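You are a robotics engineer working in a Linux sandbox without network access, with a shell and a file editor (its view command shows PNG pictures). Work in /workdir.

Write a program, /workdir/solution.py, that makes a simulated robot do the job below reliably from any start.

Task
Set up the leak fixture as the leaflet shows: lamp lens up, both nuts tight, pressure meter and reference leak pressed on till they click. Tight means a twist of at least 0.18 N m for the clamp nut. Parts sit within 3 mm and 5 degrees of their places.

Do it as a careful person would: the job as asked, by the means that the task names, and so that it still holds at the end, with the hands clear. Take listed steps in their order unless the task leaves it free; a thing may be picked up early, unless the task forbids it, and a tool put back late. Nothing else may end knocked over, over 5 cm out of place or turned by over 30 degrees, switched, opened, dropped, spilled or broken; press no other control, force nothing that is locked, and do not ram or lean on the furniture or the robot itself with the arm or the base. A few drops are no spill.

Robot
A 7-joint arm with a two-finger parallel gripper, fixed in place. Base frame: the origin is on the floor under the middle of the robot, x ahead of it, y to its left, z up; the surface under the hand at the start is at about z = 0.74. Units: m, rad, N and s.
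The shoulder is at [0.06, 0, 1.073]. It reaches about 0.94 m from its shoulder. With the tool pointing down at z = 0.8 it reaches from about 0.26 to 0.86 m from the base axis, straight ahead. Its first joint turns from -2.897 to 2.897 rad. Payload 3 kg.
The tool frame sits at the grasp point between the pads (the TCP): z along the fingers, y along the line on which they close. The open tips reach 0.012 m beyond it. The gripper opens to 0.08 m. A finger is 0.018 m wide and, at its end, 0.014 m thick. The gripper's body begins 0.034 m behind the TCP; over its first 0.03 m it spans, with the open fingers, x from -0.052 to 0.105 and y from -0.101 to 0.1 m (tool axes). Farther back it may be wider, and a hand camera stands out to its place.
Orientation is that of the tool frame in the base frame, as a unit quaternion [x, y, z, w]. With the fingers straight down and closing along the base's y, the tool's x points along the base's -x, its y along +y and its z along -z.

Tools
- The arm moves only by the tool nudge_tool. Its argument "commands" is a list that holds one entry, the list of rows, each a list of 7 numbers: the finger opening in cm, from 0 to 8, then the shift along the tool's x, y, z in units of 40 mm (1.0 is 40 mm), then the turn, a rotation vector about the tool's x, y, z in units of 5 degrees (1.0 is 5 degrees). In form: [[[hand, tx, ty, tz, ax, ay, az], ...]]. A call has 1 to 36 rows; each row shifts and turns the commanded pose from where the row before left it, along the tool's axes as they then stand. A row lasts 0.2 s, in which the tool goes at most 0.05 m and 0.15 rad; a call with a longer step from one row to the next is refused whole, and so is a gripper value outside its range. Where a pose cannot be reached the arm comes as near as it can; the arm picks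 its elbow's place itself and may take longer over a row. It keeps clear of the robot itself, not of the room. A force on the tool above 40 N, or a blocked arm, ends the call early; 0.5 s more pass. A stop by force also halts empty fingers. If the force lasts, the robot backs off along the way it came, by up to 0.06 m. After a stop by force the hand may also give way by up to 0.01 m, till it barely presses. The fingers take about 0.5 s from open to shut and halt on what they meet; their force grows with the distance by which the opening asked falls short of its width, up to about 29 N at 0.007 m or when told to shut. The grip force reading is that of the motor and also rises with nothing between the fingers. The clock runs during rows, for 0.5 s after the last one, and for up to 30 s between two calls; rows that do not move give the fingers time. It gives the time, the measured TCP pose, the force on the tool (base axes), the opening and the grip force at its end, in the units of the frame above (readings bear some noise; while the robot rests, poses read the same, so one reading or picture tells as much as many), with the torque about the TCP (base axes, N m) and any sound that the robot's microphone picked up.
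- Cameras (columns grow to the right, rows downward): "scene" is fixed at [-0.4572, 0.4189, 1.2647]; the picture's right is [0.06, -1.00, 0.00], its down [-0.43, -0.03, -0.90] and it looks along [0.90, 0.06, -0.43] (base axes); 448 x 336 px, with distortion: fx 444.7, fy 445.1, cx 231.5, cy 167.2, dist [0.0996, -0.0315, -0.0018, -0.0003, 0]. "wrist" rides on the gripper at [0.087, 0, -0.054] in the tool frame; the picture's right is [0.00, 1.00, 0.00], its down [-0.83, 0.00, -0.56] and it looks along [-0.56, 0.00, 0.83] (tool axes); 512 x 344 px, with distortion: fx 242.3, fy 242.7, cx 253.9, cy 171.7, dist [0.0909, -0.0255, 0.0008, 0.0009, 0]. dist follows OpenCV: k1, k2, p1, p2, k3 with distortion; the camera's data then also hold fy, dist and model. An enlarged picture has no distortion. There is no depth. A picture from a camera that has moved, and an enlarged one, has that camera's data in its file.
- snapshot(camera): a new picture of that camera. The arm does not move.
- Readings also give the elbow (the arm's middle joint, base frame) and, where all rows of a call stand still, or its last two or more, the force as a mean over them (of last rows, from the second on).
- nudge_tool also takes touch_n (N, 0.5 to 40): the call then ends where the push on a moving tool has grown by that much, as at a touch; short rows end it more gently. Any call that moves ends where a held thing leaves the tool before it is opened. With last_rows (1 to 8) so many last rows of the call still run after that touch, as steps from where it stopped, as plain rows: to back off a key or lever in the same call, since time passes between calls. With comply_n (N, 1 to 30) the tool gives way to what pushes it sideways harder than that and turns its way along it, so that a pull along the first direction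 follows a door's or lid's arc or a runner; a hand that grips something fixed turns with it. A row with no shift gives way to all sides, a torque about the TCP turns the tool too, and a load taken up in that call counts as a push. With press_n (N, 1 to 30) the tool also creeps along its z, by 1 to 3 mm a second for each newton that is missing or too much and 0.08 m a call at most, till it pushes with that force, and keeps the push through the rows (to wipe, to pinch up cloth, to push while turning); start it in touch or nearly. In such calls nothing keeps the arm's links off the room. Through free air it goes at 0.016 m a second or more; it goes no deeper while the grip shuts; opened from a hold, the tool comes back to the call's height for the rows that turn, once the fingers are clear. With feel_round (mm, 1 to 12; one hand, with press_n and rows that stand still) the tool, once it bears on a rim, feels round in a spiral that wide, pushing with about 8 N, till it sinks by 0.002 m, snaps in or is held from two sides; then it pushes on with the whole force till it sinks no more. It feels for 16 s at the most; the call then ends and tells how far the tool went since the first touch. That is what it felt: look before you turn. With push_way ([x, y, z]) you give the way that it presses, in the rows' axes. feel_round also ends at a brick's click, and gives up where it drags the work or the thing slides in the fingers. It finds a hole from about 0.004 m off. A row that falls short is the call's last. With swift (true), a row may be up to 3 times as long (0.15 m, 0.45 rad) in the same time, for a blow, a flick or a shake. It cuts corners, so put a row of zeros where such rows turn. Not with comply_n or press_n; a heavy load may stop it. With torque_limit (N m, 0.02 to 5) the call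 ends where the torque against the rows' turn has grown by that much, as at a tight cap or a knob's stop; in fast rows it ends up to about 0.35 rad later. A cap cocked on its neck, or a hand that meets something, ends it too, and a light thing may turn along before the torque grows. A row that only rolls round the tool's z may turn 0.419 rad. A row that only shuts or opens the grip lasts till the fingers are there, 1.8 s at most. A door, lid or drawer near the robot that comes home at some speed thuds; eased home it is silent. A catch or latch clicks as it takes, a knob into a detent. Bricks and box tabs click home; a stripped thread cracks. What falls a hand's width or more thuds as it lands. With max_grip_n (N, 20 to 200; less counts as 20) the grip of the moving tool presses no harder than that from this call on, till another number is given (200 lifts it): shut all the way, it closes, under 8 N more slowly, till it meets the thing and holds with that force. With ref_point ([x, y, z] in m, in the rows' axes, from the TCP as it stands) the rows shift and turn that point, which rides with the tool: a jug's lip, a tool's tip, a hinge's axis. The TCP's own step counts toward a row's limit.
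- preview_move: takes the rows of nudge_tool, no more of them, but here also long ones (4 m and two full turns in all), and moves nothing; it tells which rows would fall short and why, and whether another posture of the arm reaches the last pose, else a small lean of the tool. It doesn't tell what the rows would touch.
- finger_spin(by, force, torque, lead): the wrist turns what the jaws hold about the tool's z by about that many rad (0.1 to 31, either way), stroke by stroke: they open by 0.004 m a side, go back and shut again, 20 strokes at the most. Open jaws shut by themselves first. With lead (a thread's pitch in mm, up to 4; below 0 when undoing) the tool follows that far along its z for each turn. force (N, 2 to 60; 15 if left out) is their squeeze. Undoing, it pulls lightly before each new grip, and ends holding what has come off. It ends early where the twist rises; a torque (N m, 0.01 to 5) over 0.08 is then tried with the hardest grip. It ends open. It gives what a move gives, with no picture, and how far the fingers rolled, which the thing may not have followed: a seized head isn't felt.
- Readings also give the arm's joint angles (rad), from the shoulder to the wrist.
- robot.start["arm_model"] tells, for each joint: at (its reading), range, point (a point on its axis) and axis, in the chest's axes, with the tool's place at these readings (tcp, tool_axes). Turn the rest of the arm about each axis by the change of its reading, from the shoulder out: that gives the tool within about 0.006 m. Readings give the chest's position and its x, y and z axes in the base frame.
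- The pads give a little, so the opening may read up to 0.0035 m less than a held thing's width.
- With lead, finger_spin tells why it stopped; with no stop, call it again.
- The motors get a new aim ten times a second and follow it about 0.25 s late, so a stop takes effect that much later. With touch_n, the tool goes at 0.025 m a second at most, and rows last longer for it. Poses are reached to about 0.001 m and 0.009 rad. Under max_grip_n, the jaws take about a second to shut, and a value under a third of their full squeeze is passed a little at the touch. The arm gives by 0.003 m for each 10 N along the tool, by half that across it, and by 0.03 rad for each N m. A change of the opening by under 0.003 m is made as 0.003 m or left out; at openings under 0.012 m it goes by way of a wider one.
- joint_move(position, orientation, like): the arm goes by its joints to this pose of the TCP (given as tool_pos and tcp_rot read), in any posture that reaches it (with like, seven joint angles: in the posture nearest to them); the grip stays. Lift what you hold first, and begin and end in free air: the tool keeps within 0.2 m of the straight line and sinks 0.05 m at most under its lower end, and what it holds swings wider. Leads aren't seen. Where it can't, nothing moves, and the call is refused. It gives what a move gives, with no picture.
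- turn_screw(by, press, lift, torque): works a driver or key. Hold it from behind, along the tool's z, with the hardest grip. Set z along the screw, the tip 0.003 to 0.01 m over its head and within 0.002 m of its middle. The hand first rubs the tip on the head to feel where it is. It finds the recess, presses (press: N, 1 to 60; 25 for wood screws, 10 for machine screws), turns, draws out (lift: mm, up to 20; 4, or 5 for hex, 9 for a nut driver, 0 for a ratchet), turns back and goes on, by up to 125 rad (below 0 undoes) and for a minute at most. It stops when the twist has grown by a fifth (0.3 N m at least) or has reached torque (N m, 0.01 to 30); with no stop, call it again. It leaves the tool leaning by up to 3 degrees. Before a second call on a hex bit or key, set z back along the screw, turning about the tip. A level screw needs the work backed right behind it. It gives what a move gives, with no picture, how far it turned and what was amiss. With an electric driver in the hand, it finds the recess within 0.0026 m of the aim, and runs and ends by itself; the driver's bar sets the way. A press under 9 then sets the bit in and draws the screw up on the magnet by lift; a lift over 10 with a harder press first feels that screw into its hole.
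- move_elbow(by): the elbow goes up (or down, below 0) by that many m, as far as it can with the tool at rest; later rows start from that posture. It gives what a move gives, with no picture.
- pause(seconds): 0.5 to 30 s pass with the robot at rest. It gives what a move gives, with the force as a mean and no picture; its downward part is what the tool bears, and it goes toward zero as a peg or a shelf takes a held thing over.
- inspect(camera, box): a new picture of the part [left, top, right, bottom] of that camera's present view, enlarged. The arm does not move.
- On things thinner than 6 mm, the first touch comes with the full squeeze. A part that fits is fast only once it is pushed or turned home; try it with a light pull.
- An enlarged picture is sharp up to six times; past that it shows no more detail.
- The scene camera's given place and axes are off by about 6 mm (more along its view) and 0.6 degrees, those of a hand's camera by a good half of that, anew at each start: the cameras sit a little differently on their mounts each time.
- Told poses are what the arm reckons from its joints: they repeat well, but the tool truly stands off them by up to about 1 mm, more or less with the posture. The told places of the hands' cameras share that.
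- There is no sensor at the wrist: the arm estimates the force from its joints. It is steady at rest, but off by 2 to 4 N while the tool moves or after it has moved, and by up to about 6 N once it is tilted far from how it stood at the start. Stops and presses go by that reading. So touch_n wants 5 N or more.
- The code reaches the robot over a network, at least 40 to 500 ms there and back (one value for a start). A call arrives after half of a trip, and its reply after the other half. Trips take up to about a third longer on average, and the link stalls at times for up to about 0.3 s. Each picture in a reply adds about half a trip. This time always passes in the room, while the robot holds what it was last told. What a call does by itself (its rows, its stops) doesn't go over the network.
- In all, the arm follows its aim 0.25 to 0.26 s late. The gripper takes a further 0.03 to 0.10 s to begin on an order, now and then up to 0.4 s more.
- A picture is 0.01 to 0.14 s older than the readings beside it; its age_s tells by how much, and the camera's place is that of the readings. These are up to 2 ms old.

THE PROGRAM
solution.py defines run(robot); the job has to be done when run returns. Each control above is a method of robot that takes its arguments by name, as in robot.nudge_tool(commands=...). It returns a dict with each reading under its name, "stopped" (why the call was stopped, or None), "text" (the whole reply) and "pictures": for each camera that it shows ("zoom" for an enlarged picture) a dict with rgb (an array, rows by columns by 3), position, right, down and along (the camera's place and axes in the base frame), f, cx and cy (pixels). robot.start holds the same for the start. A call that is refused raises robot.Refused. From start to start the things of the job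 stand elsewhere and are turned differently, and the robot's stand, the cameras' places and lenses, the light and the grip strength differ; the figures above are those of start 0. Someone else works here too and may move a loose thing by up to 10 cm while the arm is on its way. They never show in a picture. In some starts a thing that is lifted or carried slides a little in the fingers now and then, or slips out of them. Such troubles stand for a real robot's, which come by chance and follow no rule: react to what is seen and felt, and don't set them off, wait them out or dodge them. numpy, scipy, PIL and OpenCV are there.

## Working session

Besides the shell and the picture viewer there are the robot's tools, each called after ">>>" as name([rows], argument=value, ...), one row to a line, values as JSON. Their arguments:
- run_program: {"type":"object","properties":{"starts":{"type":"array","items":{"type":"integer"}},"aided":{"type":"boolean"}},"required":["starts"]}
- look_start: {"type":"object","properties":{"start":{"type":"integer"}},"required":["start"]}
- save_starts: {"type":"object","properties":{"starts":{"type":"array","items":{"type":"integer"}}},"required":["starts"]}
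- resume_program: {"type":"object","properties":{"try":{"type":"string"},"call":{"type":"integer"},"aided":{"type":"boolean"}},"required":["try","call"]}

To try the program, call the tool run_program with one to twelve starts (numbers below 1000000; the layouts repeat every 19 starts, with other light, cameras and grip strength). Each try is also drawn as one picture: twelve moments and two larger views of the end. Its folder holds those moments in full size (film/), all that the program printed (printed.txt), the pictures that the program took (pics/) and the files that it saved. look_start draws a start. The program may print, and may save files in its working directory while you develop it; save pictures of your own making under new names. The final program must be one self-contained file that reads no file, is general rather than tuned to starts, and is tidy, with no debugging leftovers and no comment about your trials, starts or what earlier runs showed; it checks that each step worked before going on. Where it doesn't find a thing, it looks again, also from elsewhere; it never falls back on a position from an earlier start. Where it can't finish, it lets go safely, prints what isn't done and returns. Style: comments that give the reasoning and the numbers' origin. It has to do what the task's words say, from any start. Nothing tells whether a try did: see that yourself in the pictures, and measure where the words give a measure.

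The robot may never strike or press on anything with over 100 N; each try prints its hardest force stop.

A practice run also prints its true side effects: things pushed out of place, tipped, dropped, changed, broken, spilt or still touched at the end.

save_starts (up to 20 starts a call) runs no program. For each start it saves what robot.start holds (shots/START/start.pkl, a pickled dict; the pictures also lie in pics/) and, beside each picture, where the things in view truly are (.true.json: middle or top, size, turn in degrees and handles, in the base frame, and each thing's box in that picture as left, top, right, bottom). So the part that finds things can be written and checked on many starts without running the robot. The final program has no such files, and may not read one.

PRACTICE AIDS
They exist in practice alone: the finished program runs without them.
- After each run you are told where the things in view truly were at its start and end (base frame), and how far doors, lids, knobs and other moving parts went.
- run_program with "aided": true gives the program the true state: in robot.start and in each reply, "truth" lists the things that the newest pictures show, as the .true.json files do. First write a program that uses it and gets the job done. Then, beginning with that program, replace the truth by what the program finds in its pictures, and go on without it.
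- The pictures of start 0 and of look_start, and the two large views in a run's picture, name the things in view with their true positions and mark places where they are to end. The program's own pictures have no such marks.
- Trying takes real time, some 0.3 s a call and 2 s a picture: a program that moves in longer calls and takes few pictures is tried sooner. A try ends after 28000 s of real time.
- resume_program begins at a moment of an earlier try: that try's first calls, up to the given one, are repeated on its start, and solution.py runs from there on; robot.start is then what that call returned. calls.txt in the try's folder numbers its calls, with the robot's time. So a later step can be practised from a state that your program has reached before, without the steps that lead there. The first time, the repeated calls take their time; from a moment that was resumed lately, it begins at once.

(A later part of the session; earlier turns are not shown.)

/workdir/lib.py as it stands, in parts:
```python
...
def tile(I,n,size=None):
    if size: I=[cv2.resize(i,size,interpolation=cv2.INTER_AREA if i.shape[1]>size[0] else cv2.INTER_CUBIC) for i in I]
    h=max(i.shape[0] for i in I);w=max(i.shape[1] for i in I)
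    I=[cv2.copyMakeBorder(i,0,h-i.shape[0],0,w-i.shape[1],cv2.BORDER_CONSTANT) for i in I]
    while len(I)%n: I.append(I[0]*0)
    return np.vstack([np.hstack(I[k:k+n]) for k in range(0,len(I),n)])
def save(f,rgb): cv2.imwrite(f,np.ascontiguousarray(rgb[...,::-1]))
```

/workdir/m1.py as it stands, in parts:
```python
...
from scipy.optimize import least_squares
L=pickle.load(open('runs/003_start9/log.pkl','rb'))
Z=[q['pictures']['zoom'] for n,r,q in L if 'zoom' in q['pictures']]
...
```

View /workdir/tmp/a.png

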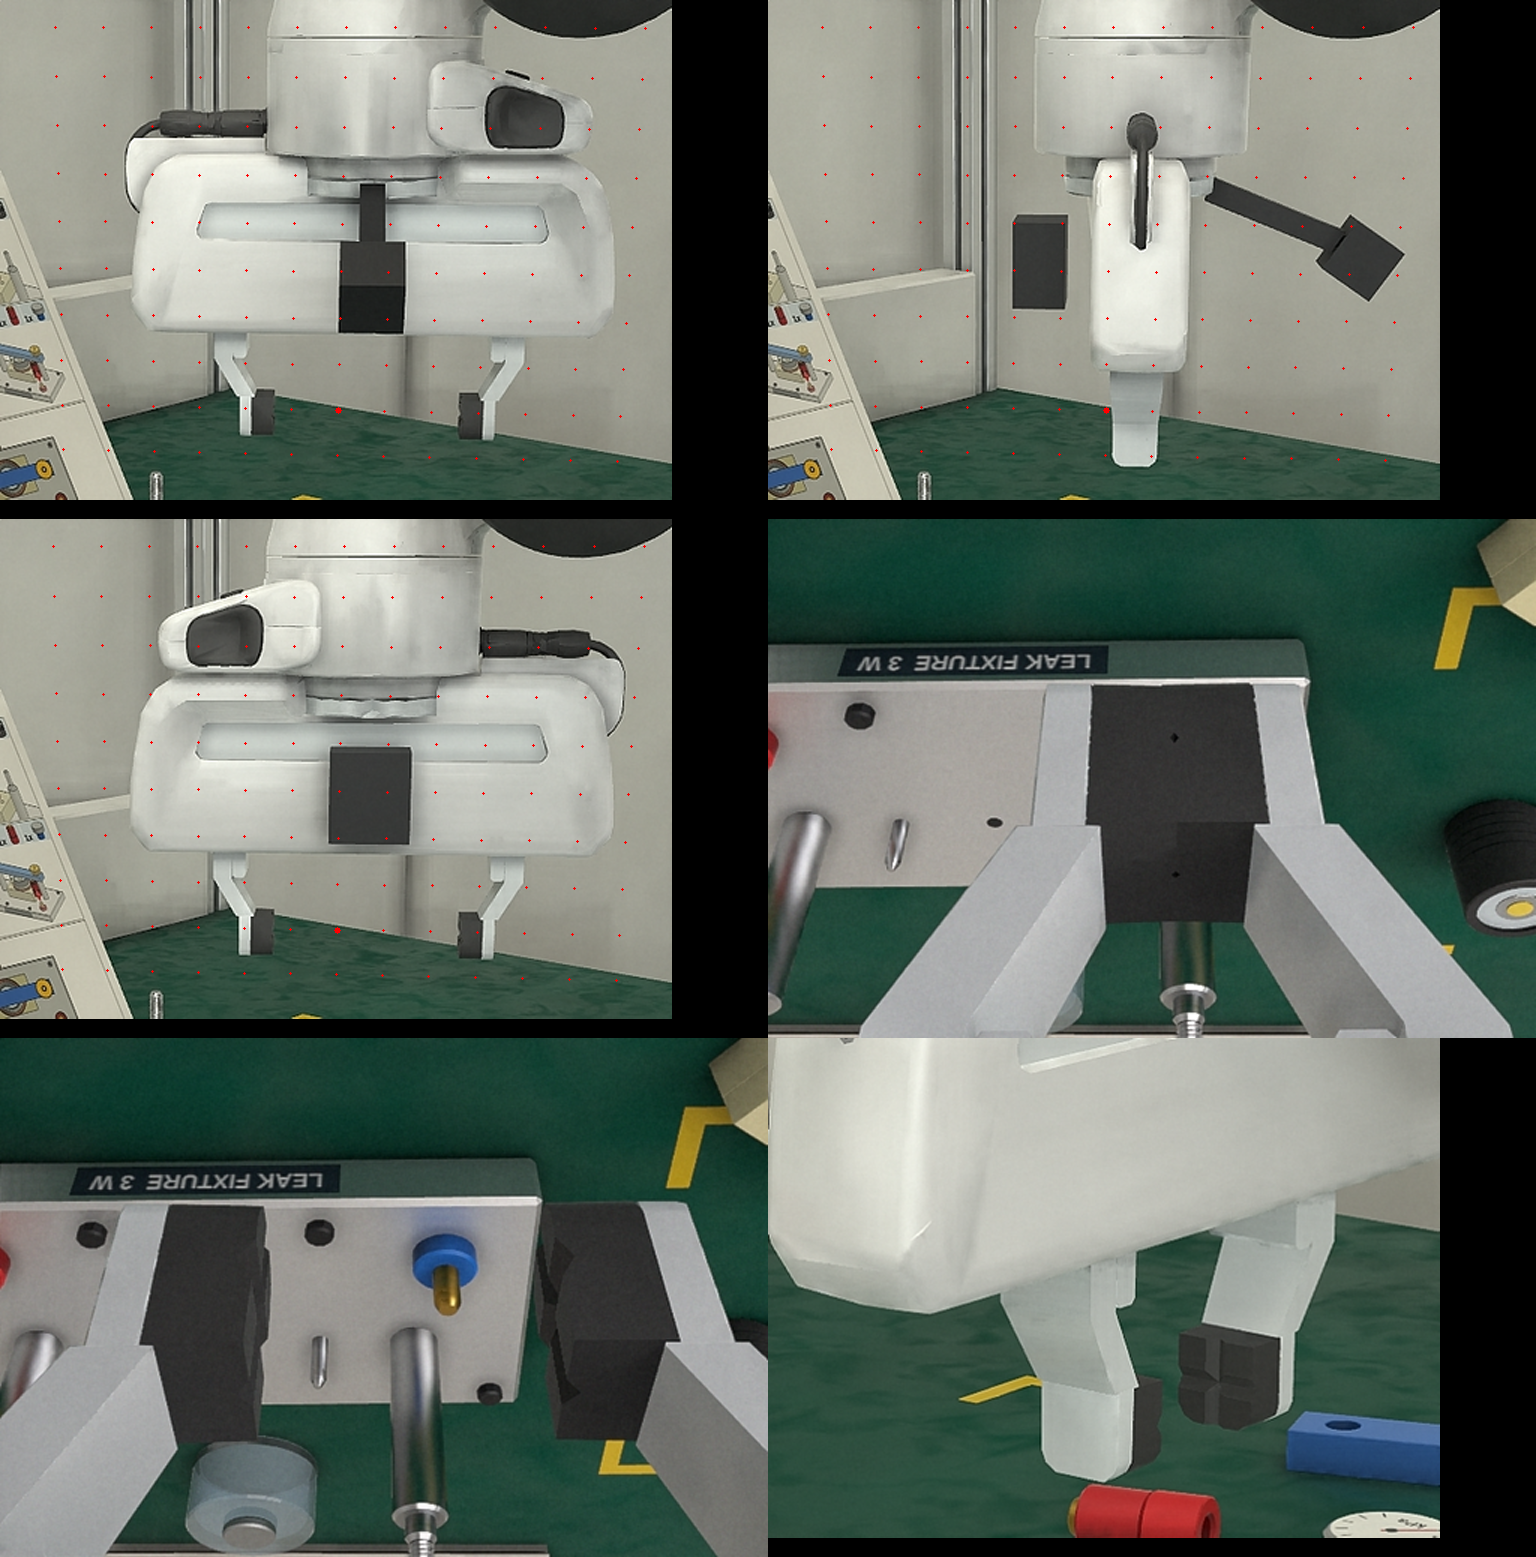

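```bash
cd /workdir
cat > solution.py <<'EOF'
import numpy as np, pickle, time
from scipy.spatial.transform import Rotation as Rot
def run(robot):
    s=robot.start
    T={t['name']:t for t in s['truth']}
    R0=Rot.from_quat(s['tcp_rot']).as_matrix();p0=np.array(s['tool_pos'])
    w=s['pictures']['wrist']
    Rc=R0.T@np.stack([w['right'],w['down'],w['along']],1);pc=R0.T@(w['position']-p0)
    log=[]
    def down(az,pitch=0):
        return Rot.from_euler('z',az,degrees=True).as_matrix()@Rot.from_euler('y',-pitch,degrees=True).as_matrix()@np.diag([-1,1,-1.])
    def zoom(name,r,X,z):
        R=Rot.from_quat(r['tcp_rot']).as_matrix();c=(R@Rc).T@(np.array(X)-r['tool_pos']-R@pc)
        u,v=c[:2]/c[2]*w['f']+[w['cx'],w['cy']];hw=256/z;hh=172/z
        u=np.clip(u,hw,512-hw);v=np.clip(v,hh,344-hh)
        q=robot.inspect(camera='wrist',box=[u-hw,v-hh,u+hw,v+hh]);log.append((name,r,q['pictures']['zoom']))
    def look(name,X,az,pitch,d,zs,py=120):
        R=down(az,pitch)
        v=np.array([0,(py-w['cy'])/w['f'],1]);v/=np.linalg.norm(v)
        p=np.array(X)-R@Rc@v*d-R@pc
        try:
            r=robot.joint_move(position=p.tolist(),orientation=Rot.from_matrix(R).as_quat().tolist())
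        except robot.Refused as e:
            print(name,p,'refused',e);return
        r=robot.pause(seconds=0.5)
        for z in zs: zoom(name,r,X,z)
        return r
    O=np.array([0.4352,0.5768,0.74]);Fr=Rot.from_euler('z',-45.16,degrees=True).as_matrix()
    def fx(x,y,z): return O+Fr@[x/1e3,y/1e3,z/1e3]
    F=fx(0,-15,20)
    for az,pitch,d in [(45,0,.3),(-35,0,.3),(125,0,.3),(200,0,.3),(85,0,.24),(5,0,.24),(45,0,.42),(45,-15,.26),(45,25,.3),(45,0,.22)]:
        r=look('fix',F,az,pitch,d,[min(2.6,d/.3*1.9)])
    for dx,dy in [(1,0),(1,0),(0,1),(0,1),(-1,-1),(.3,.3),(.3,.3),(.3,.3)]:
        robot.nudge_tool(commands=[[[8,dx/40,dy/40,0,0,0,0]]]);r=robot.pause(seconds=0.5);zoom('fix',r,F,1.4)
    r=look('fix',fx(0,-15,50),45,42,.24,[1.5])
    for P in [(72,0,100),(35,0,30),(82,-53,32),(-82,-53,32)]: zoom('detail',r,fx(*P),6)
    c=T['test bell']['centre']
    look('bell',c,50,15,0.22,[4]);look('bell',c,20,10,0.2,[4],py=60)
    look('nest',T['nylon nest']['centre'],20,20,0.22,[2.5]);look('nest',T['nylon nest']['centre'],100,0,0.22,[2.5],py=40)
    look('ring',T['seal ring']['centre'],77,25,0.2,[3]);look('lamp',T['deck lamp']['centre'],67,25,0.2,[4])
    look('bar',T['clamp bar']['centre'],-26,0,0.2,[1.7])
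    look('nut',T['clamp nut']['centre'],40,35,0.2,[6])
    pickle.dump(log,open('log.pkl','wb'))
EOF
```

```text
(no output)
```

>>> run_program(starts=[9], aided=true)

```text
start 9: the program ran to its end; ended at 81 s after 83 calls; force stops 0; side effects: none; picture: runs/005_start9/film.png
truly, at the start (base frame, m): nylon nest middle [0.2, 0.648, 0.758], turned -83.0 degrees; seal ring middle [0.18, 0.784, 0.755], turned 167.0 degrees; deck lamp middle [0.321, 0.746, 0.757], turned 149.0 degrees; test bell middle [0.533, 0.671, 0.755], turned -103.0 degrees; clamp bar middle [0.679, 0.237, 0.747], turned -116.0 degrees; pressure meter middle [0.518, 0.33, 0.759], turned 40.0 degrees; reference leak middle [0.618, 0.383, 0.751], turned 59.0 degrees; clamp nut middle [0.457, 0.299, 0.75], turned 175.0 degrees; clamp nut middle [0.36, 0.398, 0.75], turned -97.0 degrees
truly, at the end (base frame, m): nylon nest middle [0.2, 0.648, 0.758], turned -83.0 degrees; seal ring middle [0.18, 0.784, 0.755], turned 167.0 degrees; deck lamp middle [0.321, 0.746, 0.757], turned 149.0 degrees; test bell middle [0.533, 0.671, 0.755], turned -103.0 degrees; clamp bar middle [0.679, 0.237, 0.747], turned -116.0 degrees; pressure meter middle [0.518, 0.33, 0.759], turned 40.0 degrees; reference leak middle [0.618, 0.383, 0.751], turned 59.0 degrees; clamp nut middle [0.457, 0.299, 0.75], turned 175.0 degrees; clamp nut middle [0.36, 0.398, 0.75], turned -97.0 degrees
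bell [0.55908384 0.68040975 0.90608843] refused it found no way there; nothing moved
```

```bash
cd /workdir; python3 -c "
from lib import *
L=pickle.load(open('runs/005_start9/log.pkl','rb'))
print([(i,n) for i,(n,r,z) in enumerate(L)])
save('tmp/a.png',tile([z['rgb'] for n,r,z in L[18:]],3))
"
```

```text
[(0, 'fix'), (1, 'fix'), (2, 'fix'), (3, 'fix'), (4, 'fix'), (5, 'fix'), (6, 'fix'), (7, 'fix'), (8, 'fix'), (9, 'fix'), (10, 'fix'), (11, 'fix'), (12, 'fix'), (13, 'fix'), (14, 'fix'), (15, 'fix'), (16, 'fix'), (17, 'fix'), (18, 'fix'), (19, 'detail'), (20, 'detail'), (21, 'detail'), (22, 'detail'), (23, 'bell'), (24, 'nest'), (25, 'nest'), (26, 'ring'), (27, 'lamp'), (28, 'bar'), (29, 'nut')]
```

View /workdir/tmp/a.png

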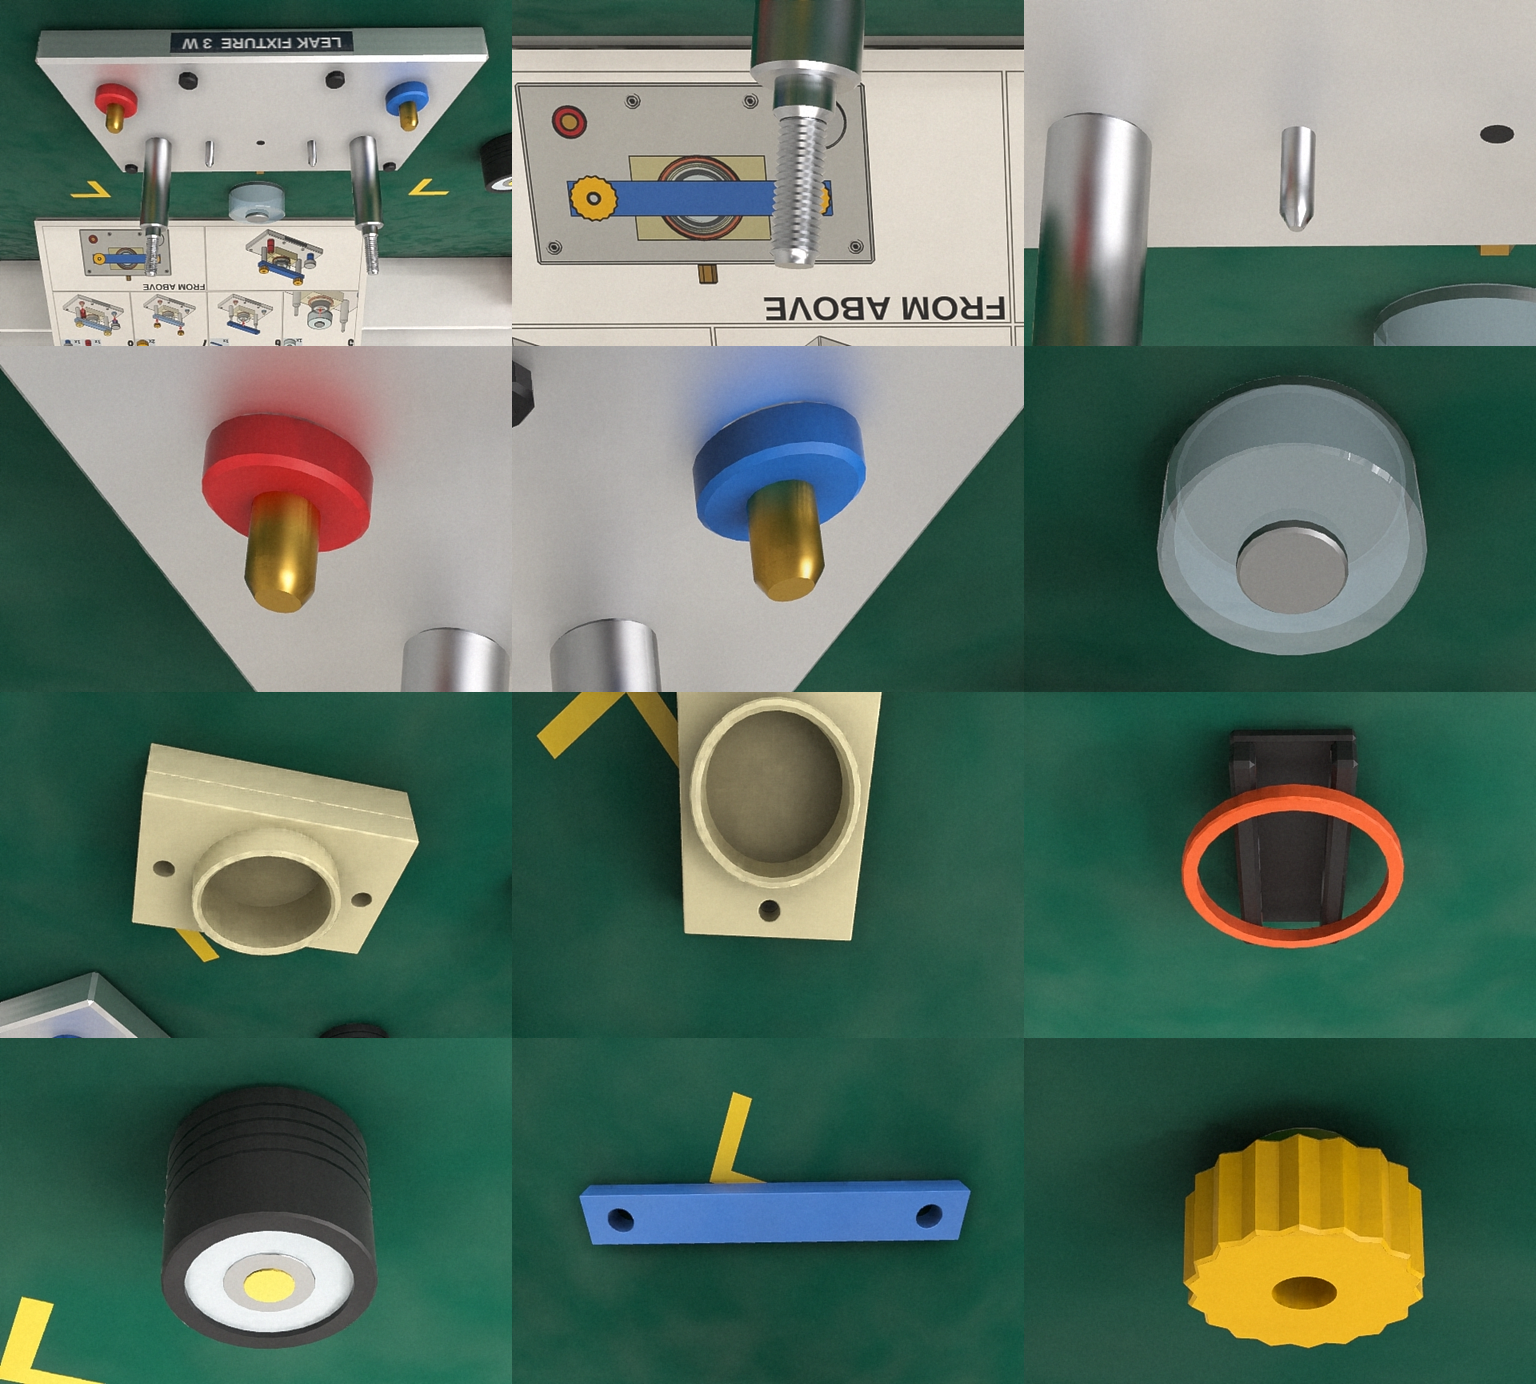

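```bash
cd /workdir; mkdir -p src; cat > src/a_geom.py <<'EOF'
import itertools

import cv2
import numpy as np
from scipy.ndimage import gaussian_filter1d
from scipy.spatial.transform import Rotation

# ---------------------------------------------------------------------------
# Geometry. Lengths are millimetres and angles degrees throughout; the robot's
# metres are converted where they come in and go out. Poses are 4 x 4 matrices.
# ---------------------------------------------------------------------------

UP = np.array([0.0, 0.0, 1.0])


def shift(x=0.0, y=0.0, z=0.0):
    pose = np.eye(4)
    pose[:3, 3] = x, y, z
    return pose


def turn(x=0.0, y=0.0, z=0.0):
    """The pose of a rotation vector."""
    pose = np.eye(4)
    pose[:3, :3] = Rotation.from_rotvec([x, y, z], degrees=True).as_matrix()
    return pose


def step(six):
    """The pose of three shifts and a rotation vector."""
    return shift(*six[:3]) @ turn(*six[3:])


def six_of(pose):
    return np.r_[pose[:3, 3], Rotation.from_matrix(pose[:3, :3]).as_rotvec(degrees=True)]


def inv(pose):
    return np.linalg.inv(pose)


def apply(pose, points):
    return np.asarray(points, float) @ pose[:3, :3].T + pose[:3, 3]


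def unit(vectors):
    return vectors / np.maximum(np.linalg.norm(vectors, axis=-1, keepdims=True), 1e-9)


def bearing(vector):
    return np.degrees(np.arctan2(vector[1], vector[0]))


def heading(angle):
    return np.array([np.cos(np.radians(angle)), np.sin(np.radians(angle)), 0.0])


def wrap(angle, period=360.0):
    return (angle + period / 2) % period - period / 2


def tilt_of(pose):
    """How far the z axis of a pose leans from upright."""
    return np.degrees(np.arccos(np.clip(pose[2, 2], -1, 1)))


def gap(a, b):
    """The level distance between two poses."""
    return np.linalg.norm(a[:2, 3] - b[:2, 3])
EOF
cat > m2.py <<'EOF'
exec(open('src/a_geom.py').read())
import pickle
from lib import tile,save
from scipy.optimize import least_squares
class Pic:
    def __init__(s,z):
        s.rgb=z['rgb'].astype(np.float32);s.f,s.c=z['f'],np.array([z['cx'],z['cy']])
        s.told=np.eye(4);s.told[:3,:3]=Rotation.from_matrix(np.stack([z['right'],z['down'],z['along']],1)).as_matrix();s.told[:3,3]=np.array(z['position'])*1e3
    def px(s,c): return c[...,:2]/c[...,2:]*s.f+s.c
def rim(x,y,z,r,w,side=0,n=36,eye=None):
    a=np.linspace(0,2*np.pi,n,endpoint=False);N=np.stack([np.cos(a),np.sin(a),0*a],1);P=[x,y,z]+r*N
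    k=np.ones(n,bool) if side==0 else side*np.sum(N*unit((eye-P)*[1,1,0]),1)>0.15
    return P[k],np.cross(UP,N)[k],N[k],np.tile(w,(k.sum(),1))
def line(a,b,out,w,n=20):
    a,b=np.array(a,float),np.array(b,float);t=np.linspace(.06,.94,n)[:,None]
    return a+t*(b-a),np.tile(unit(b-a),(n,1)),np.tile(out,(n,1)).astype(float),np.tile(w,(n,1))
def walls(x,y,z0,z1,r,w,eye,n=8):
    d=eye[:2]-[x,y];b=np.arctan2(d[1],d[0]);h=np.arccos(min(r/np.linalg.norm(d),1));o=[]
    for s in (1,-1):
        N=np.array([np.cos(b+s*h),np.sin(b+s*h),0]);o.append(line([x,y,z0]+r*N,[x,y,z1]+r*N,N,w,n))
    return join(o)
def join(l): return tuple(np.concatenate(c) for c in zip(*l))
def search(pic,C,E,reach,thr=6):
    P,T,N,W=E;c=apply(C,P);u=pic.px(c);t=unit(pic.px(apply(C,P+T*.1))-u);n=np.stack([t[:,1],-t[:,0]],1)
    n*=np.sign(np.sum(n*(pic.px(apply(C,P+N*.1))-u),1))[:,None]
    s=np.arange(-reach-3,reach+3.01,.5)
    g=(u[:,None,None]+s[None,:,None,None]*n[:,None,None]+np.array([-1.,0,1])[None,None,:,None]*t[:,None,None]).astype(np.float32).reshape(len(u),-1,2)
    v=cv2.remap(pic.rgb,g[...,0],g[...,1],cv2.INTER_CUBIC).reshape(len(u),len(s),3,3).mean(2)
    d=gaussian_filter1d(v,1.4,axis=1,order=1)*2
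    e=np.where(np.abs(W).sum(1)[:,None]>0,-np.einsum('nsc,nc->ns',d,W),np.linalg.norm(d,axis=2)/1.7)
    k=np.argmax((e*np.exp(-.5*(s/(reach*1.2))**2))[:,6:-6],1)+6;i=np.arange(len(u))
    for _ in range(2): k=k+np.argmax(np.stack([e[i,k-1],e[i,k],e[i,k+1]]),0)-1
    a,b,c2=e[i,k-1],e[i,k],e[i,k+1];o=s[k]+.5*np.clip((a-c2)/(2*(a-2*b+c2)-1e-9),-1,1)
    h,w=pic.rgb.shape[:2];ok=(b>thr)&(np.abs(o)<reach)&(u[:,0]>4)&(u[:,0]<w-5)&(u[:,1]>4)&(u[:,1]<h-5)
    return u+o[:,None]*n,n,ok,u
def solve(pics,x0,camf,model,reaches,prior,thr=6):
    x=np.array(x0,float)
    for reach in reaches:
        S=[]
        for i,p in enumerate(pics):
            C=camf(x,i);eye=inv(C)[:3,3];S.append((eye,)+search(p,C,model(x,eye,i),reach,thr))
        def res(x): return np.concatenate([np.sum((p.px(apply(camf(x,i),model(x,S[i][0],i)[0]))-S[i][1])*S[i][2],1)[S[i][3]] for i,p in enumerate(pics)]+[(x-x0)/np.array(prior)*.3])
        r=least_squares(res,x,loss='cauchy',f_scale=max(.3,reach/6),max_nfev=8);x=r.x
    return x,r.fun,S
def draw(pics,S,k=2):
    I=[]
    for p,s in zip(pics,S):
        im=cv2.resize(p.rgb.astype(np.uint8),None,fx=k,fy=k,interpolation=cv2.INTER_CUBIC)
        for u,ok in zip(s[4],s[3]): cv2.circle(im,tuple(np.round((u+.5)*k-.5).astype(int).tolist()),1,(0,255,0) if ok else (255,0,255),-1)
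        I.append(im)
    return I
DARK=[-.33,-.33,-.33];LIGHT=[.33,.33,.33];RED=[.5,-.5,0];BLUE=[-.5,0,.5];ANY=[0,0,0.]
if __name__=='__main__':
    L=pickle.load(open('runs/005_start9/log.pkl','rb'))
    pics=[Pic(z) for n,r,z in L[:10]]+[Pic(L[18][2])]
    names='fx fy bx by sr sh hr px py pr ph hw yf yb top'.split()
    d0=[39,-67.6,102,34,5.2,3,2.85,82,-53,11,6,114,-79,46,20]
    def fixm(d,eye):
        fx,fy,bx,by,sr,sh,hr,px,py,pr,ph,hw,yf,yb,top=d;o=[rim(0,0,20,hr,DARK,n=16)]
        for s in (1,-1):
            for x,y in ((s*fx,fy),(s*bx,by)): o+=[rim(x,y,20,sr,DARK,1,24,eye),rim(x,y,20+sh,sr,DARK,-1,24,eye)]
            w=RED if s>0 else BLUE;o+=[rim(s*px,py,20,pr,w,1,32,eye),rim(s*px,py,20+ph,pr,w,-1,32,eye)]
        return join(o)
    n=len(pics)
    x0=np.r_[np.zeros(6),435.2,576.8,740,-45.16,d0]
    camf=lambda x,i: inv(pics[i].told@step(x[:6]))@shift(*x[6:9])@turn(z=x[9])
    x,f,S=solve(pics,x0,camf,lambda x,e,i:fixm(x[10:],e),[12,8,4,2.5],[5,5,5,.5,.5,.5,10,10,5,2]+[2]*len(d0))
    print(x[:10].round(3),dict(zip(names,x[10:].round(2).tolist())),np.median(np.abs(f)))
    # every view on its own: how the fixture's pose wanders
    for i,(nm,r,z) in enumerate(L[:19]):
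        p=Pic(z);y,f2,_=solve([p],np.zeros(3),lambda y,i:inv(p.told@step(x[:6]))@shift(*(x[6:9]+y))@turn(z=x[9]),lambda y,e,i:fixm(x[10:],e),[4,2],[5]*3)
        T=np.eye(4);T[:3,:3]=Rotation.from_quat(r['tcp_rot']).as_matrix();T[:3,3]=np.array(r['tool_pos'])*1e3
        print(i,y.round(2),np.median(np.abs(f2)).round(2),six_of(inv(T)@p.told).round(2),r['tool_pos'])
    save('tmp/a.png',tile(draw(pics[:4],S[:4]),2));pickle.dump(x,open('tmp/x9.pkl','wb'))
EOF
time python3 m2.py
```

```text
Traceback (most recent call last):
  File "/workdir/m2.py", line 67, in <module>
    x,f,S=solve(pics,x0,camf,lambda x,e,i:fixm(x[10:],e),[12,8,4,2.5],[5,5,5,.5,.5,.5,10,10,5,2]+[2]*len(d0))
          ~~~~~^^^^^^^^^^^^^^^^^^^^^^^^^^^^^^^^^^^^^^^^^^^^^^^^^^^^^^^^^^^^^^^^^^^^^^^^^^^^^^^^^^^^^^^^^^^^^^
  File "/workdir/m2.py", line 43, in solve
    r=least_squares(res,x,loss='cauchy',f_scale=max(.3,reach/6),max_nfev=8);x=r.x
  File "/workdir/m2.py", line 42, in res
    def res(x): return np.concatenate([np.sum((p.px(apply(camf(x,i),model(x,S[i][0],i)[0]))-S[i][1])*S[i][2],1)[S[i][3]] for i,p in enumerate(pics)]+[(x-x0)/np.array(prior)*.3])
                                               ~~~~~~~~~~~~~~~~~~~~~~~~~~~~~~~~~~~~~~~~~~~~^~~~~~~~
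ValueError: operands could not be broadcast together with shapes (160,2) (159,2) 

real	0m1.232s
user	0m1.221s
sys	0m0.181s
```

View /workdir/tmp/a.png

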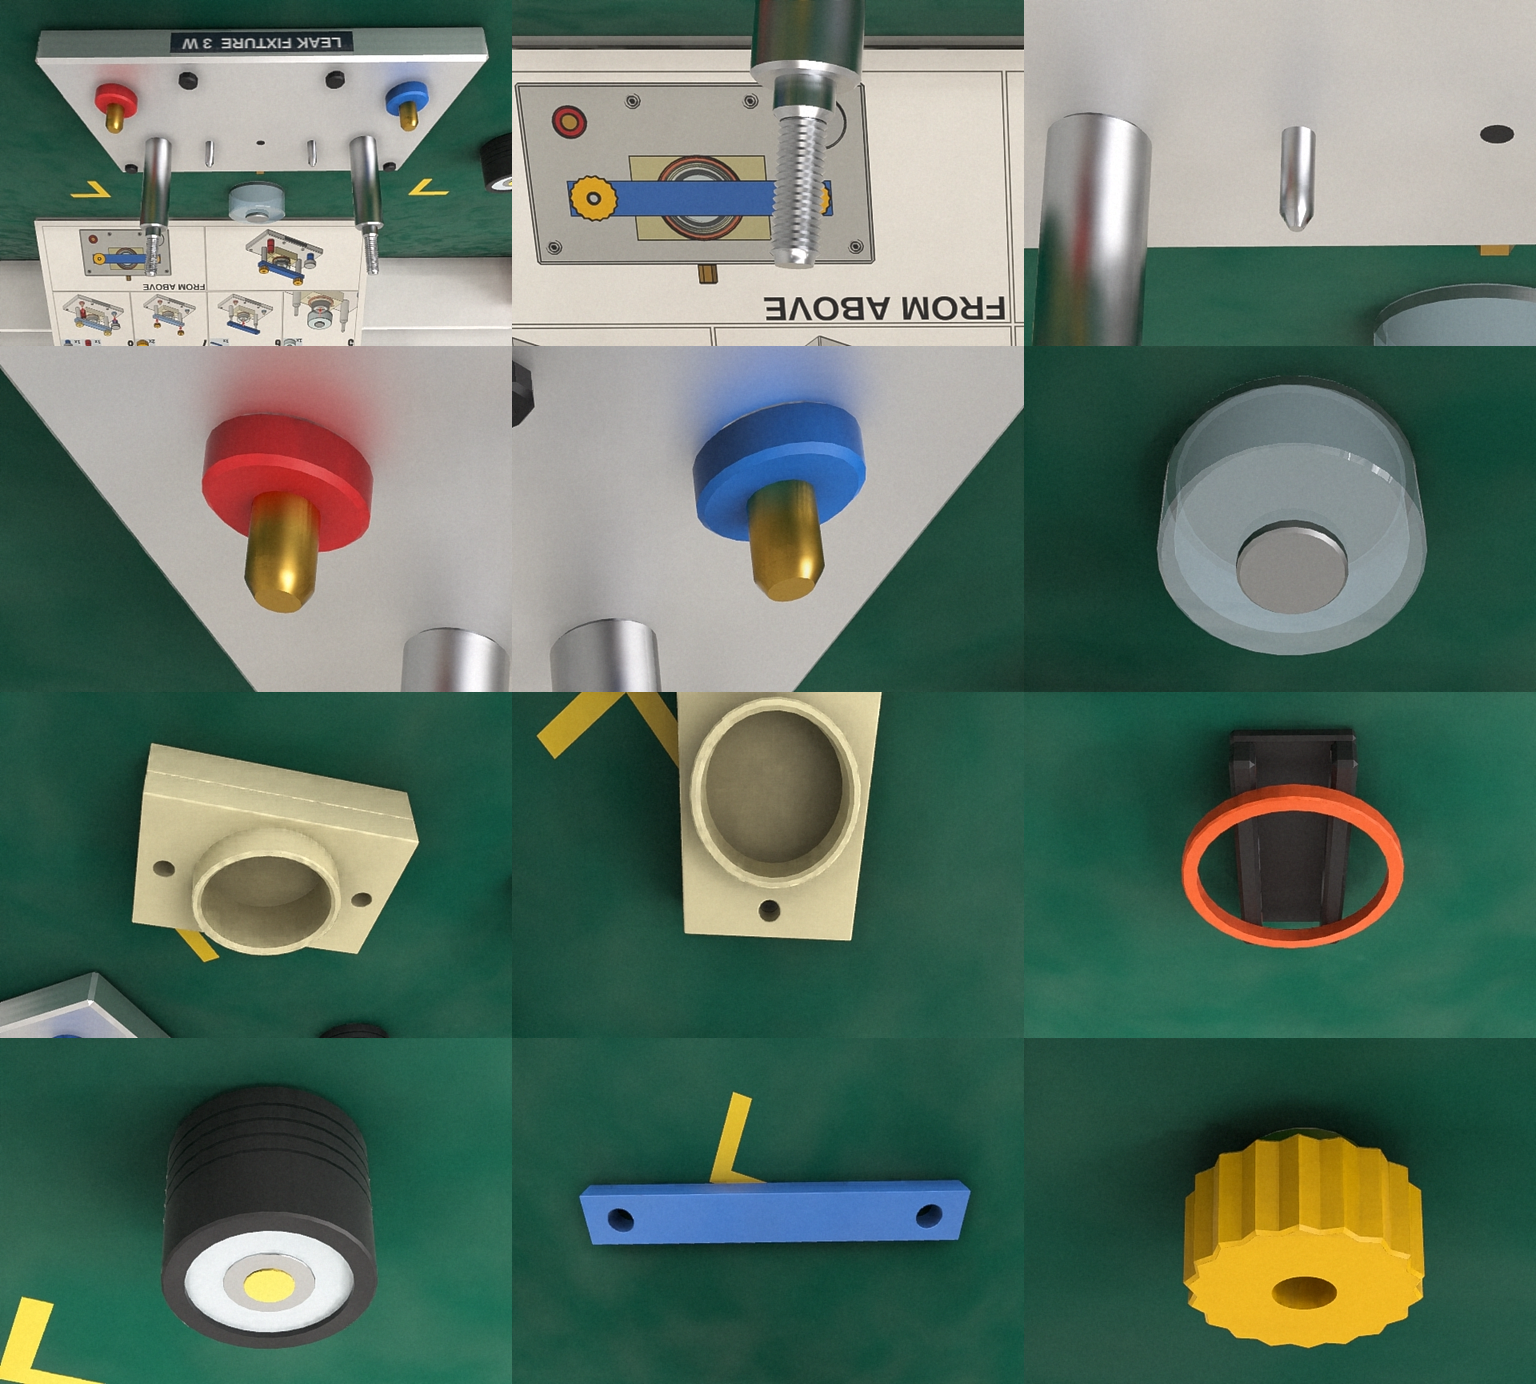

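```bash
cd /workdir; python3 - <<'EOF'
s=open('m2.py').read()
s=s.replace("return P[k],np.cross(UP,N)[k],N[k],np.tile(w,(k.sum(),1))","return P,np.cross(UP,N),N,np.tile(w,(n,1)),k")
s=s.replace("np.tile(out,(n,1)).astype(float),np.tile(w,(n,1))","np.tile(out,(n,1)).astype(float),np.tile(w,(n,1)),np.ones(n,bool)")
s=s.replace("P,T,N,W=E;","P,T,N,W,V=E;").replace("ok=(b>thr)&","ok=V&(b>thr)&").replace("return u+o[:,None]*n,n,ok,u","return u+o[:,None]*n,n,ok,u,V")
s=s.replace("zip(s[4],s[3])","zip(s[4][s[5]],s[3][s[5]])")
open('m2.py','w').write(s)
EOF
time python3 m2.py
```

```text
[-2.72600e+00 -1.33200e+00 -1.71900e+00  1.69000e-01  5.00000e-02
  2.55000e-01  4.34684e+02  5.76313e+02  7.40805e+02 -4.49020e+01] {'fx': 37.97, 'fy': -65.74, 'bx': 99.94, 'by': 34.2, 'sr': 4.69, 'sh': 3.07, 'hr': 2.82, 'px': 80.01, 'py': -51.77, 'pr': 10.59, 'ph': 6.83, 'hw': 114.0, 'yf': -79.0, 'yb': 46.0, 'top': 20.0} 0.1830623519252769
0 [ 0.08  0.07 -0.03] 0.1 [ 86.65  -0.14 -53.17 -26.84 -26.73  87.04] [0.4058, 0.5467, 0.9846]
1 [-0.04  0.04 -0.09] 0.1 [ 8.646e+01 -6.000e-02 -5.319e+01 -2.679e+01 -2.682e+01  8.705e+01] [0.4026, 0.5811, 0.9849]
2 [ 0.11 -0.04  0.02] 0.12 [ 86.88   0.11 -53.25 -26.88 -26.76  87.14] [0.4401, 0.5442, 0.9846]
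3 [-0.02 -0.08  0.04] 0.11 [ 86.27   0.38 -53.17 -26.81 -26.83  87.05] [0.4499, 0.5759, 0.9848]
4 [-0.04  0.06 -0.14] 0.11 [ 86.95   0.27 -53.02 -26.84 -26.85  87.12] [0.4242, 0.5618, 0.929]
5 [-0.05 -0.1   0.04] 0.11 [ 86.69  -0.7  -53.51 -26.82 -26.76  87.  ] [0.4206, 0.5661, 0.9289]
6 [-0.03 -0.05  0.18] 0.09 [ 86.93  -0.2  -53.54 -26.77 -26.77  87.08] [0.3737, 0.5149, 1.095]
7 [ 0.21 -0.14  0.1 ] 0.14 [ 86.65  -0.19 -53.24 -26.77 -26.83  87.06] [0.4509, 0.5921, 0.9441]
8 [-0.17  0.26  0.06] 0.12 [ 8.663e+01  5.000e-02 -5.340e+01 -2.680e+01 -2.675e+01  8.705e+01] [0.3403, 0.4819, 0.9519]
9 [ 0.02 -0.06 -0.05] 0.15 [ 86.98  -0.32 -53.13 -26.75 -26.79  86.89] [0.4274, 0.5687, 0.9108]
10 [-0.06 -0.06 -0.04] 0.13 [ 86.88  -0.14 -53.36 -26.85 -26.74  86.93] [0.4264, 0.5675, 0.9106]
11 [-0.06  0.02 -0.05] 0.16 [ 87.02  -0.14 -53.16 -26.83 -26.74  86.91] [0.4259, 0.5671, 0.9106]
12 [ 0.11 -0.02 -0.07] 0.12 [ 86.88  -0.34 -53.26 -26.81 -26.8   87.05] [0.4248, 0.5683, 0.9105]
13 [ 0.13  0.13 -0.05] 0.12 [ 86.74  -0.34 -53.06 -26.83 -26.79  87.06] [0.4237, 0.5684, 0.9107]
14 [ 0.07 -0.02 -0.16] 0.14 [ 86.81  -0.41 -53.36 -26.83 -26.77  87.06] [0.4252, 0.5683, 0.9105]
15 [ 0.07 -0.04 -0.13] 0.14 [ 86.81  -0.41 -53.36 -26.83 -26.77  87.06] [0.4252, 0.5683, 0.9105]
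16 [ 0.06 -0.02 -0.13] 0.12 [ 86.81  -0.41 -53.36 -26.83 -26.77  87.06] [0.4252, 0.5683, 0.9105]
17 [-0.04  0.15 -0.08] 0.12 [ 87.02   0.09 -53.16 -26.83 -26.79  87.07] [0.4245, 0.5684, 0.9107]
18 [-0.05  0.33 -0.18] 0.22 [ 86.97  -0.29 -53.52 -26.85 -26.8   87.09] [0.3427, 0.4842, 0.9132]
real	0m6.837s
user	0m8.472s
sys	0m0.164s
```

```bash
cd /workdir; cat > m3.py <<'EOF'
from m2 import *
L=pickle.load(open('runs/005_start9/log.pkl','rb'))
L3=[(n,r,q['pictures']['zoom']) for n,r,q in pickle.load(open('runs/003_start9/log.pkl','rb')) if 'zoom' in q['pictures']]
pics=[Pic(z) for n,r,z in L[:10]]+[Pic(z) for n,r,z in L[18:23]]
names='hz sr sh hr pr ph pz hw yf yb ez'.split()
d0=[20,4.7,3,2.85,10.6,6.8,20,111,-77,45,19.5]
def fixm(d,eye):
    hz,sr,sh,hr,pr,ph,pz,hw,yf,yb,ez=d;o=[rim(0,0,hz,hr,DARK,n=16)]
    for s in (1,-1):
        for x,y in ((s*38,-66),(s*100,34)): o+=[rim(x,y,20,sr,DARK,1,24,eye),rim(x,y,20+sh,sr,DARK,-1,24,eye)]
        w=RED if s>0 else BLUE;o+=[rim(s*80,-52,pz,pr,w,1,32,eye),rim(s*80,-52,20+ph,pr,w,-1,32,eye)]
    for a,b,n in (((hw,yf),(hw,yb),(1,0,0)),((-hw,yf),(-hw,yb),(-1,0,0)),((-hw,yf),(hw,yf),(0,-1,0)),((-hw,yb),(hw,yb),(0,1,0))):
        l=line([*a,ez],[*b,ez],n,LIGHT,12);o.append(l[:4]+((eye-l[0])@n<0,))
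    return join(o)
x0=np.r_[-2.7,-1.3,-1.7,.17,.05,.25,434.8,576.5,740.8,-44.9,d0]
camf=lambda x,i: inv(pics[i].told@step(x[:6]))@shift(*x[6:9])@turn(z=x[9])
x,f,S=solve(pics,x0,camf,lambda x,e,i:fixm(x[10:],e),[6,4,2.5],[5,5,5,.5,.5,.5,10,10,5,2]+[2]*len(d0))
print(x[:10].round(3),dict(zip(names,x[10:].round(2).tolist())),np.median(np.abs(f)))
pickle.dump(x,open('tmp/x9.pkl','wb'))
M=step(x[:6]);F=shift(*x[6:9])@turn(z=x[9])
def grid(z,pose,span,h0,h1):
    "picture resampled on the upright plane through the axis that faces the camera"
    p=Pic(z);C=inv(p.told@M)@pose;eye=inv(C)[:3,3];e=unit(np.cross(UP,eye));k=440/max(2*span,h1-h0)
    a,h=np.meshgrid(np.arange(-span,span,1/k),np.arange(h1,h0,-1/k));u=p.px(apply(C,a[...,None]*e+h[...,None]*UP)).astype(np.float32)
    im=cv2.remap(p.rgb,u[...,0],u[...,1],cv2.INTER_CUBIC).clip(0,255).astype(np.uint8)
    for v in range(int(h0),int(h1)):
        y=int((h1-v)*k);cv2.line(im,(0,y),(12 if v%5==0 else 5,y),(255,0,255));
        if v%5==0: cv2.putText(im,str(v),(14,y+4),0,.4,(255,0,255));cv2.line(im,(40,y),(im.shape[1],y),(255,0,255))
    for v in range(-int(span),int(span)+1):
        xx=int((v+span)*k);cv2.line(im,(xx,0),(xx,(440 if v==0 else 14) if v%5==0 else 6),(255,0,255))
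    return im
save('tmp/a.png',tile([grid(L[19][2],F@shift(72),14,76,120),grid(L[20][2],F@shift(35),10,15,42),grid(L[21][2],F@shift(80,-52),14,15,47),grid(L[18][2],F@shift(-72),14,76,120)],4))
EOF
time python3 m3.py
```

```text
[-2.84200e+00 -1.35700e+00 -1.78800e+00  1.69000e-01  1.01000e-01
  1.25000e-01  4.34791e+02  5.76495e+02  7.40785e+02 -4.47540e+01] {'hz': 19.39, 'sr': 4.71, 'sh': 2.99, 'hr': 2.84, 'pr': 10.63, 'ph': 6.75, 'pz': 20.23, 'hw': 110.03, 'yf': -77.73, 'yb': 44.11, 'ez': 19.56} 0.17815211702855105
real	0m7.470s
user	0m9.116s
sys	0m0.178s
```

View /workdir/tmp/a.png

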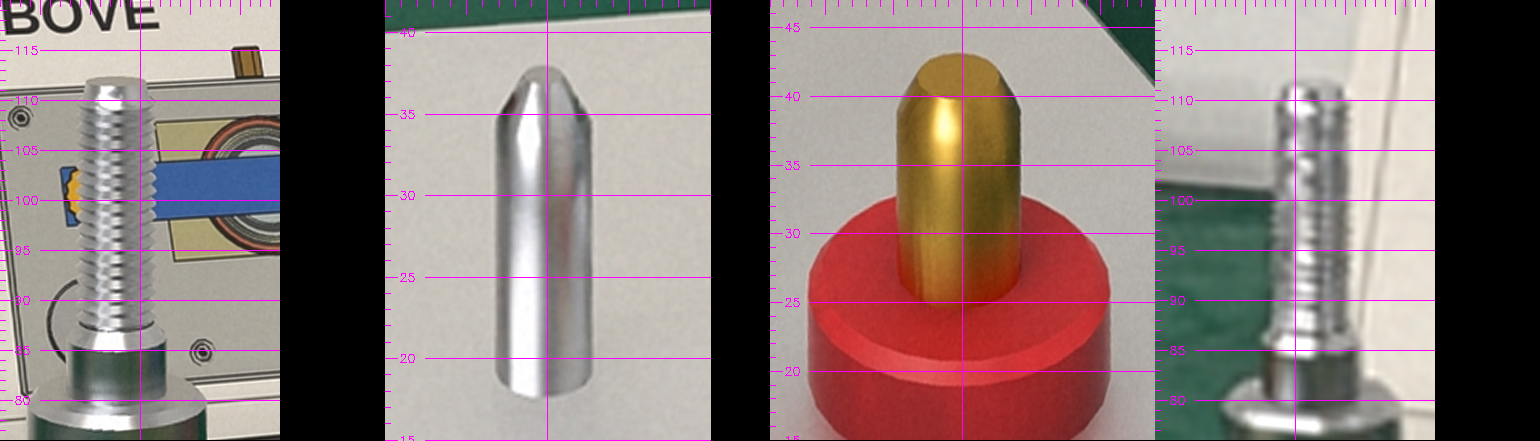

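```bash
cd /workdir; cat > m4.py <<'EOF'
from m2 import *
L=pickle.load(open('runs/005_start9/log.pkl','rb'))
L3=[(n,r,q['pictures']['zoom']) for n,r,q in pickle.load(open('runs/003_start9/log.pkl','rb')) if 'zoom' in q['pictures']]
x9=pickle.load(open('tmp/x9.pkl','rb'));M=step(x9[:6]);Z0=740.7
YEL=[.5,.2,-.7];ORG=[.6,-.3,-.3]
def box(hx,hy,z0,z1,w,eye,n=14):
    o=[]
    for a,b,nn in (((hx,-hy),(hx,hy),(1,0,0)),((-hx,-hy),(-hx,hy),(-1,0,0)),((-hx,-hy),(hx,-hy),(0,-1,0)),((-hx,hy),(hx,hy),(0,1,0))):
        l=line([*a,z1],[*b,z1],nn,w,n);o.append(l[:4]+((eye-l[0])@nn<0,))
        l=line([*a,z0],[*b,z0],nn,w,n);o.append(l[:4]+((eye-l[0])@nn>0,))
        l=line([*a,z1],[*b,z1],nn,ANY,n);o.append(l[:4]+((eye-l[0])@nn>30,))
    return join(o)
def nest(d,e): return join([box(d['hx'],d['hy'],0,d['h'],LIGHT,e)]+[rim(s*d['x'],0,d['h'],d['rh'],DARK,n=16) for s in (1,-1)]+[rim(0,0,d['zi'],d['ri'],DARK),rim(0,0,d['zo'],d['ro'],ANY,-1,eye=e),rim(0,0,d['zf'],d['rf'],DARK,-1,eye=e)])
def ring(d,e): return join([rim(0,0,d['z1'],d['ro'],ORG,-1,eye=e),rim(0,0,d['z0'],d['ro'],ORG,1,eye=e),rim(0,0,d['z1'],d['ri'],-np.array(ORG),1,eye=e),rim(0,0,d['z0'],d['ri'],-np.array(ORG),-1,eye=e)])
def lamp(d,e): return join([rim(0,0,d['z1'],d['ro'],[.3,-.7,0],-1,eye=e),rim(0,0,d['z0'],d['ro'],[.3,-.7,0],1,eye=e),walls(0,0,2,32,d['ro'],[.3,-.7,0],e),rim(0,0,d['zl'],d['rl'],LIGHT,-1,eye=e),rim(0,0,d['zn'],d['rl'],LIGHT,1,eye=e),rim(0,0,d['zy'],d['ry'],[.3,.3,-.6],n=20)])
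def bell(d,e): return join([rim(0,0,d['z1'],d['ro'],LIGHT,-1,eye=e),rim(0,0,d['z0'],d['ro'],LIGHT,1,eye=e),walls(0,0,3,24,d['ro'],LIGHT,e),rim(0,0,d['zk'],d['rk'],[.7,0,-.7],-1,eye=e)])
def bar(d,e): return join([box(d['hx'],d['hy'],0,d['h'],BLUE,e)]+[rim(s*d['x'],0,d['h'],d['rh'],DARK,n=24) for s in (1,-1)])
def meter(d,e): return join([rim(0,0,d['zd'],d['rd'],LIGHT),rim(0,0,d['z1'],d['ro'],LIGHT,-1,eye=e),rim(0,0,d['z0'],d['rb'],BLUE,1,eye=e),walls(0,0,1,14,d['rb'],BLUE,e),rim(0,0,d['zb'],d['ro'],ANY,1,eye=e)])
def nut(d,e): return join([rim(0,0,d['z1'],d['ro'],YEL,-1,72,eye=e),rim(0,0,d['z0'],d['ro'],YEL,1,72,eye=e),rim(0,0,d['z1'],d['rh'],DARK,n=24)])
def leak(d,e): return join([walls(0,0,1,17,d['r1'],RED,e),walls(0,0,20,39,d['r2'],RED,e),rim(0,0,0,d['r0'],RED,0),rim(0,0,d['z2'],d['r3'],RED,0)])
jobs=[('nest',nest,[L3[4],L[24],L[25]],(200,648,-83),dict(hx=44,hy=29,h=27,x=35,rh=3.6,zi=36.5,ri=22,zo=36,ro=24.5,zf=14,rf=22)),
('ring',ring,[L3[5],L[26]],(180,784,0),dict(z0=13,z1=18,ro=29.5,ri=25.3)),
('lamp',lamp,[L3[6],L[27]],(321,746,0),dict(z0=0.5,z1=33,ro=21,zl=33,zn=34,rl=17,zy=33.5,ry=5)),
('bell',bell,[L[23],L[0],L[9],L[18]],(533,671,0),dict(z0=2,z1=26,ro=29,zk=29.5,rk=11)),
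('bar',bar,[L3[7],L[28]],(679,237,-116),dict(hx=86,hy=12,h=14,x=70,rh=5.3)),
('meter',meter,[L3[8],L3[13]],(518,330,0),dict(zd=39,rd=17,z1=38,ro=19,z0=0.5,rb=11,zb=22)),
('nut',nut,[L3[10],L3[14],L[29]],(360,398,0),dict(z0=3,z1=19.5,ro=15.4,rh=4.1))]
I=[]
for name,m,V,p0,d0 in jobs:
    pics=[Pic(v[2]) for v in V];K=list(d0)
    x,f,S=solve(pics,np.r_[p0,list(d0.values())],lambda x,i:inv(pics[i].told@M)@shift(x[0],x[1],Z0)@turn(z=x[2]),lambda x,e,i:m(dict(zip(K,x[3:])),e),[10,7,4,3],[5,5,2 if name in('nest','bar') else .001]+[.7]*len(K),thr=3)
    print(name,x[:3].round(2),dict(zip(K,x[3:].round(2).tolist())),np.median(np.abs(f)).round(2))
    I+=draw(pics,S,1)[:2]
save('tmp/a.png',tile(I,4))
EOF
time python3 m4.py
```

```text
nest [200.1  648.18 -82.53] {'hx': 44.07, 'hy': 29.08, 'h': 24.84, 'x': 35.05, 'rh': 3.63, 'zi': 34.93, 'ri': 21.89, 'zo': 35.64, 'ro': 24.85, 'zf': 14.43, 'rf': 21.86} 0.2
ring [179.43 783.91   0.  ] {'z0': 13.86, 'z1': 17.82, 'ro': 29.36, 'ri': 25.4} 0.26
lamp [321.25 745.88  -0.  ] {'z0': -0.17, 'z1': 33.39, 'ro': 20.77, 'zl': 32.21, 'zn': 33.62, 'rl': 16.41, 'zy': 33.06, 'ry': 4.98} 0.16
bell [533.05 670.96  -0.  ] {'z0': 2.95, 'z1': 24.05, 'ro': 29.09, 'zk': 28.45, 'rk': 11.91} 0.22
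bar [ 678.75  237.06 -115.28] {'hx': 85.84, 'hy': 12.04, 'h': 13.3, 'x': 69.91, 'rh': 5.75} 0.1
meter [519.32 330.56  -0.  ] {'zd': 38.47, 'rd': 17.23, 'z1': 38.07, 'ro': 17.77, 'z0': -0.92, 'rb': 11.06, 'zb': 21.75} 0.33
nut [359.78 398.03   0.  ] {'z0': 5.23, 'z1': 19.34, 'ro': 15.06, 'rh': 4.33} 0.74
real	0m3.374s
user	0m3.295s
sys	0m0.151s
```

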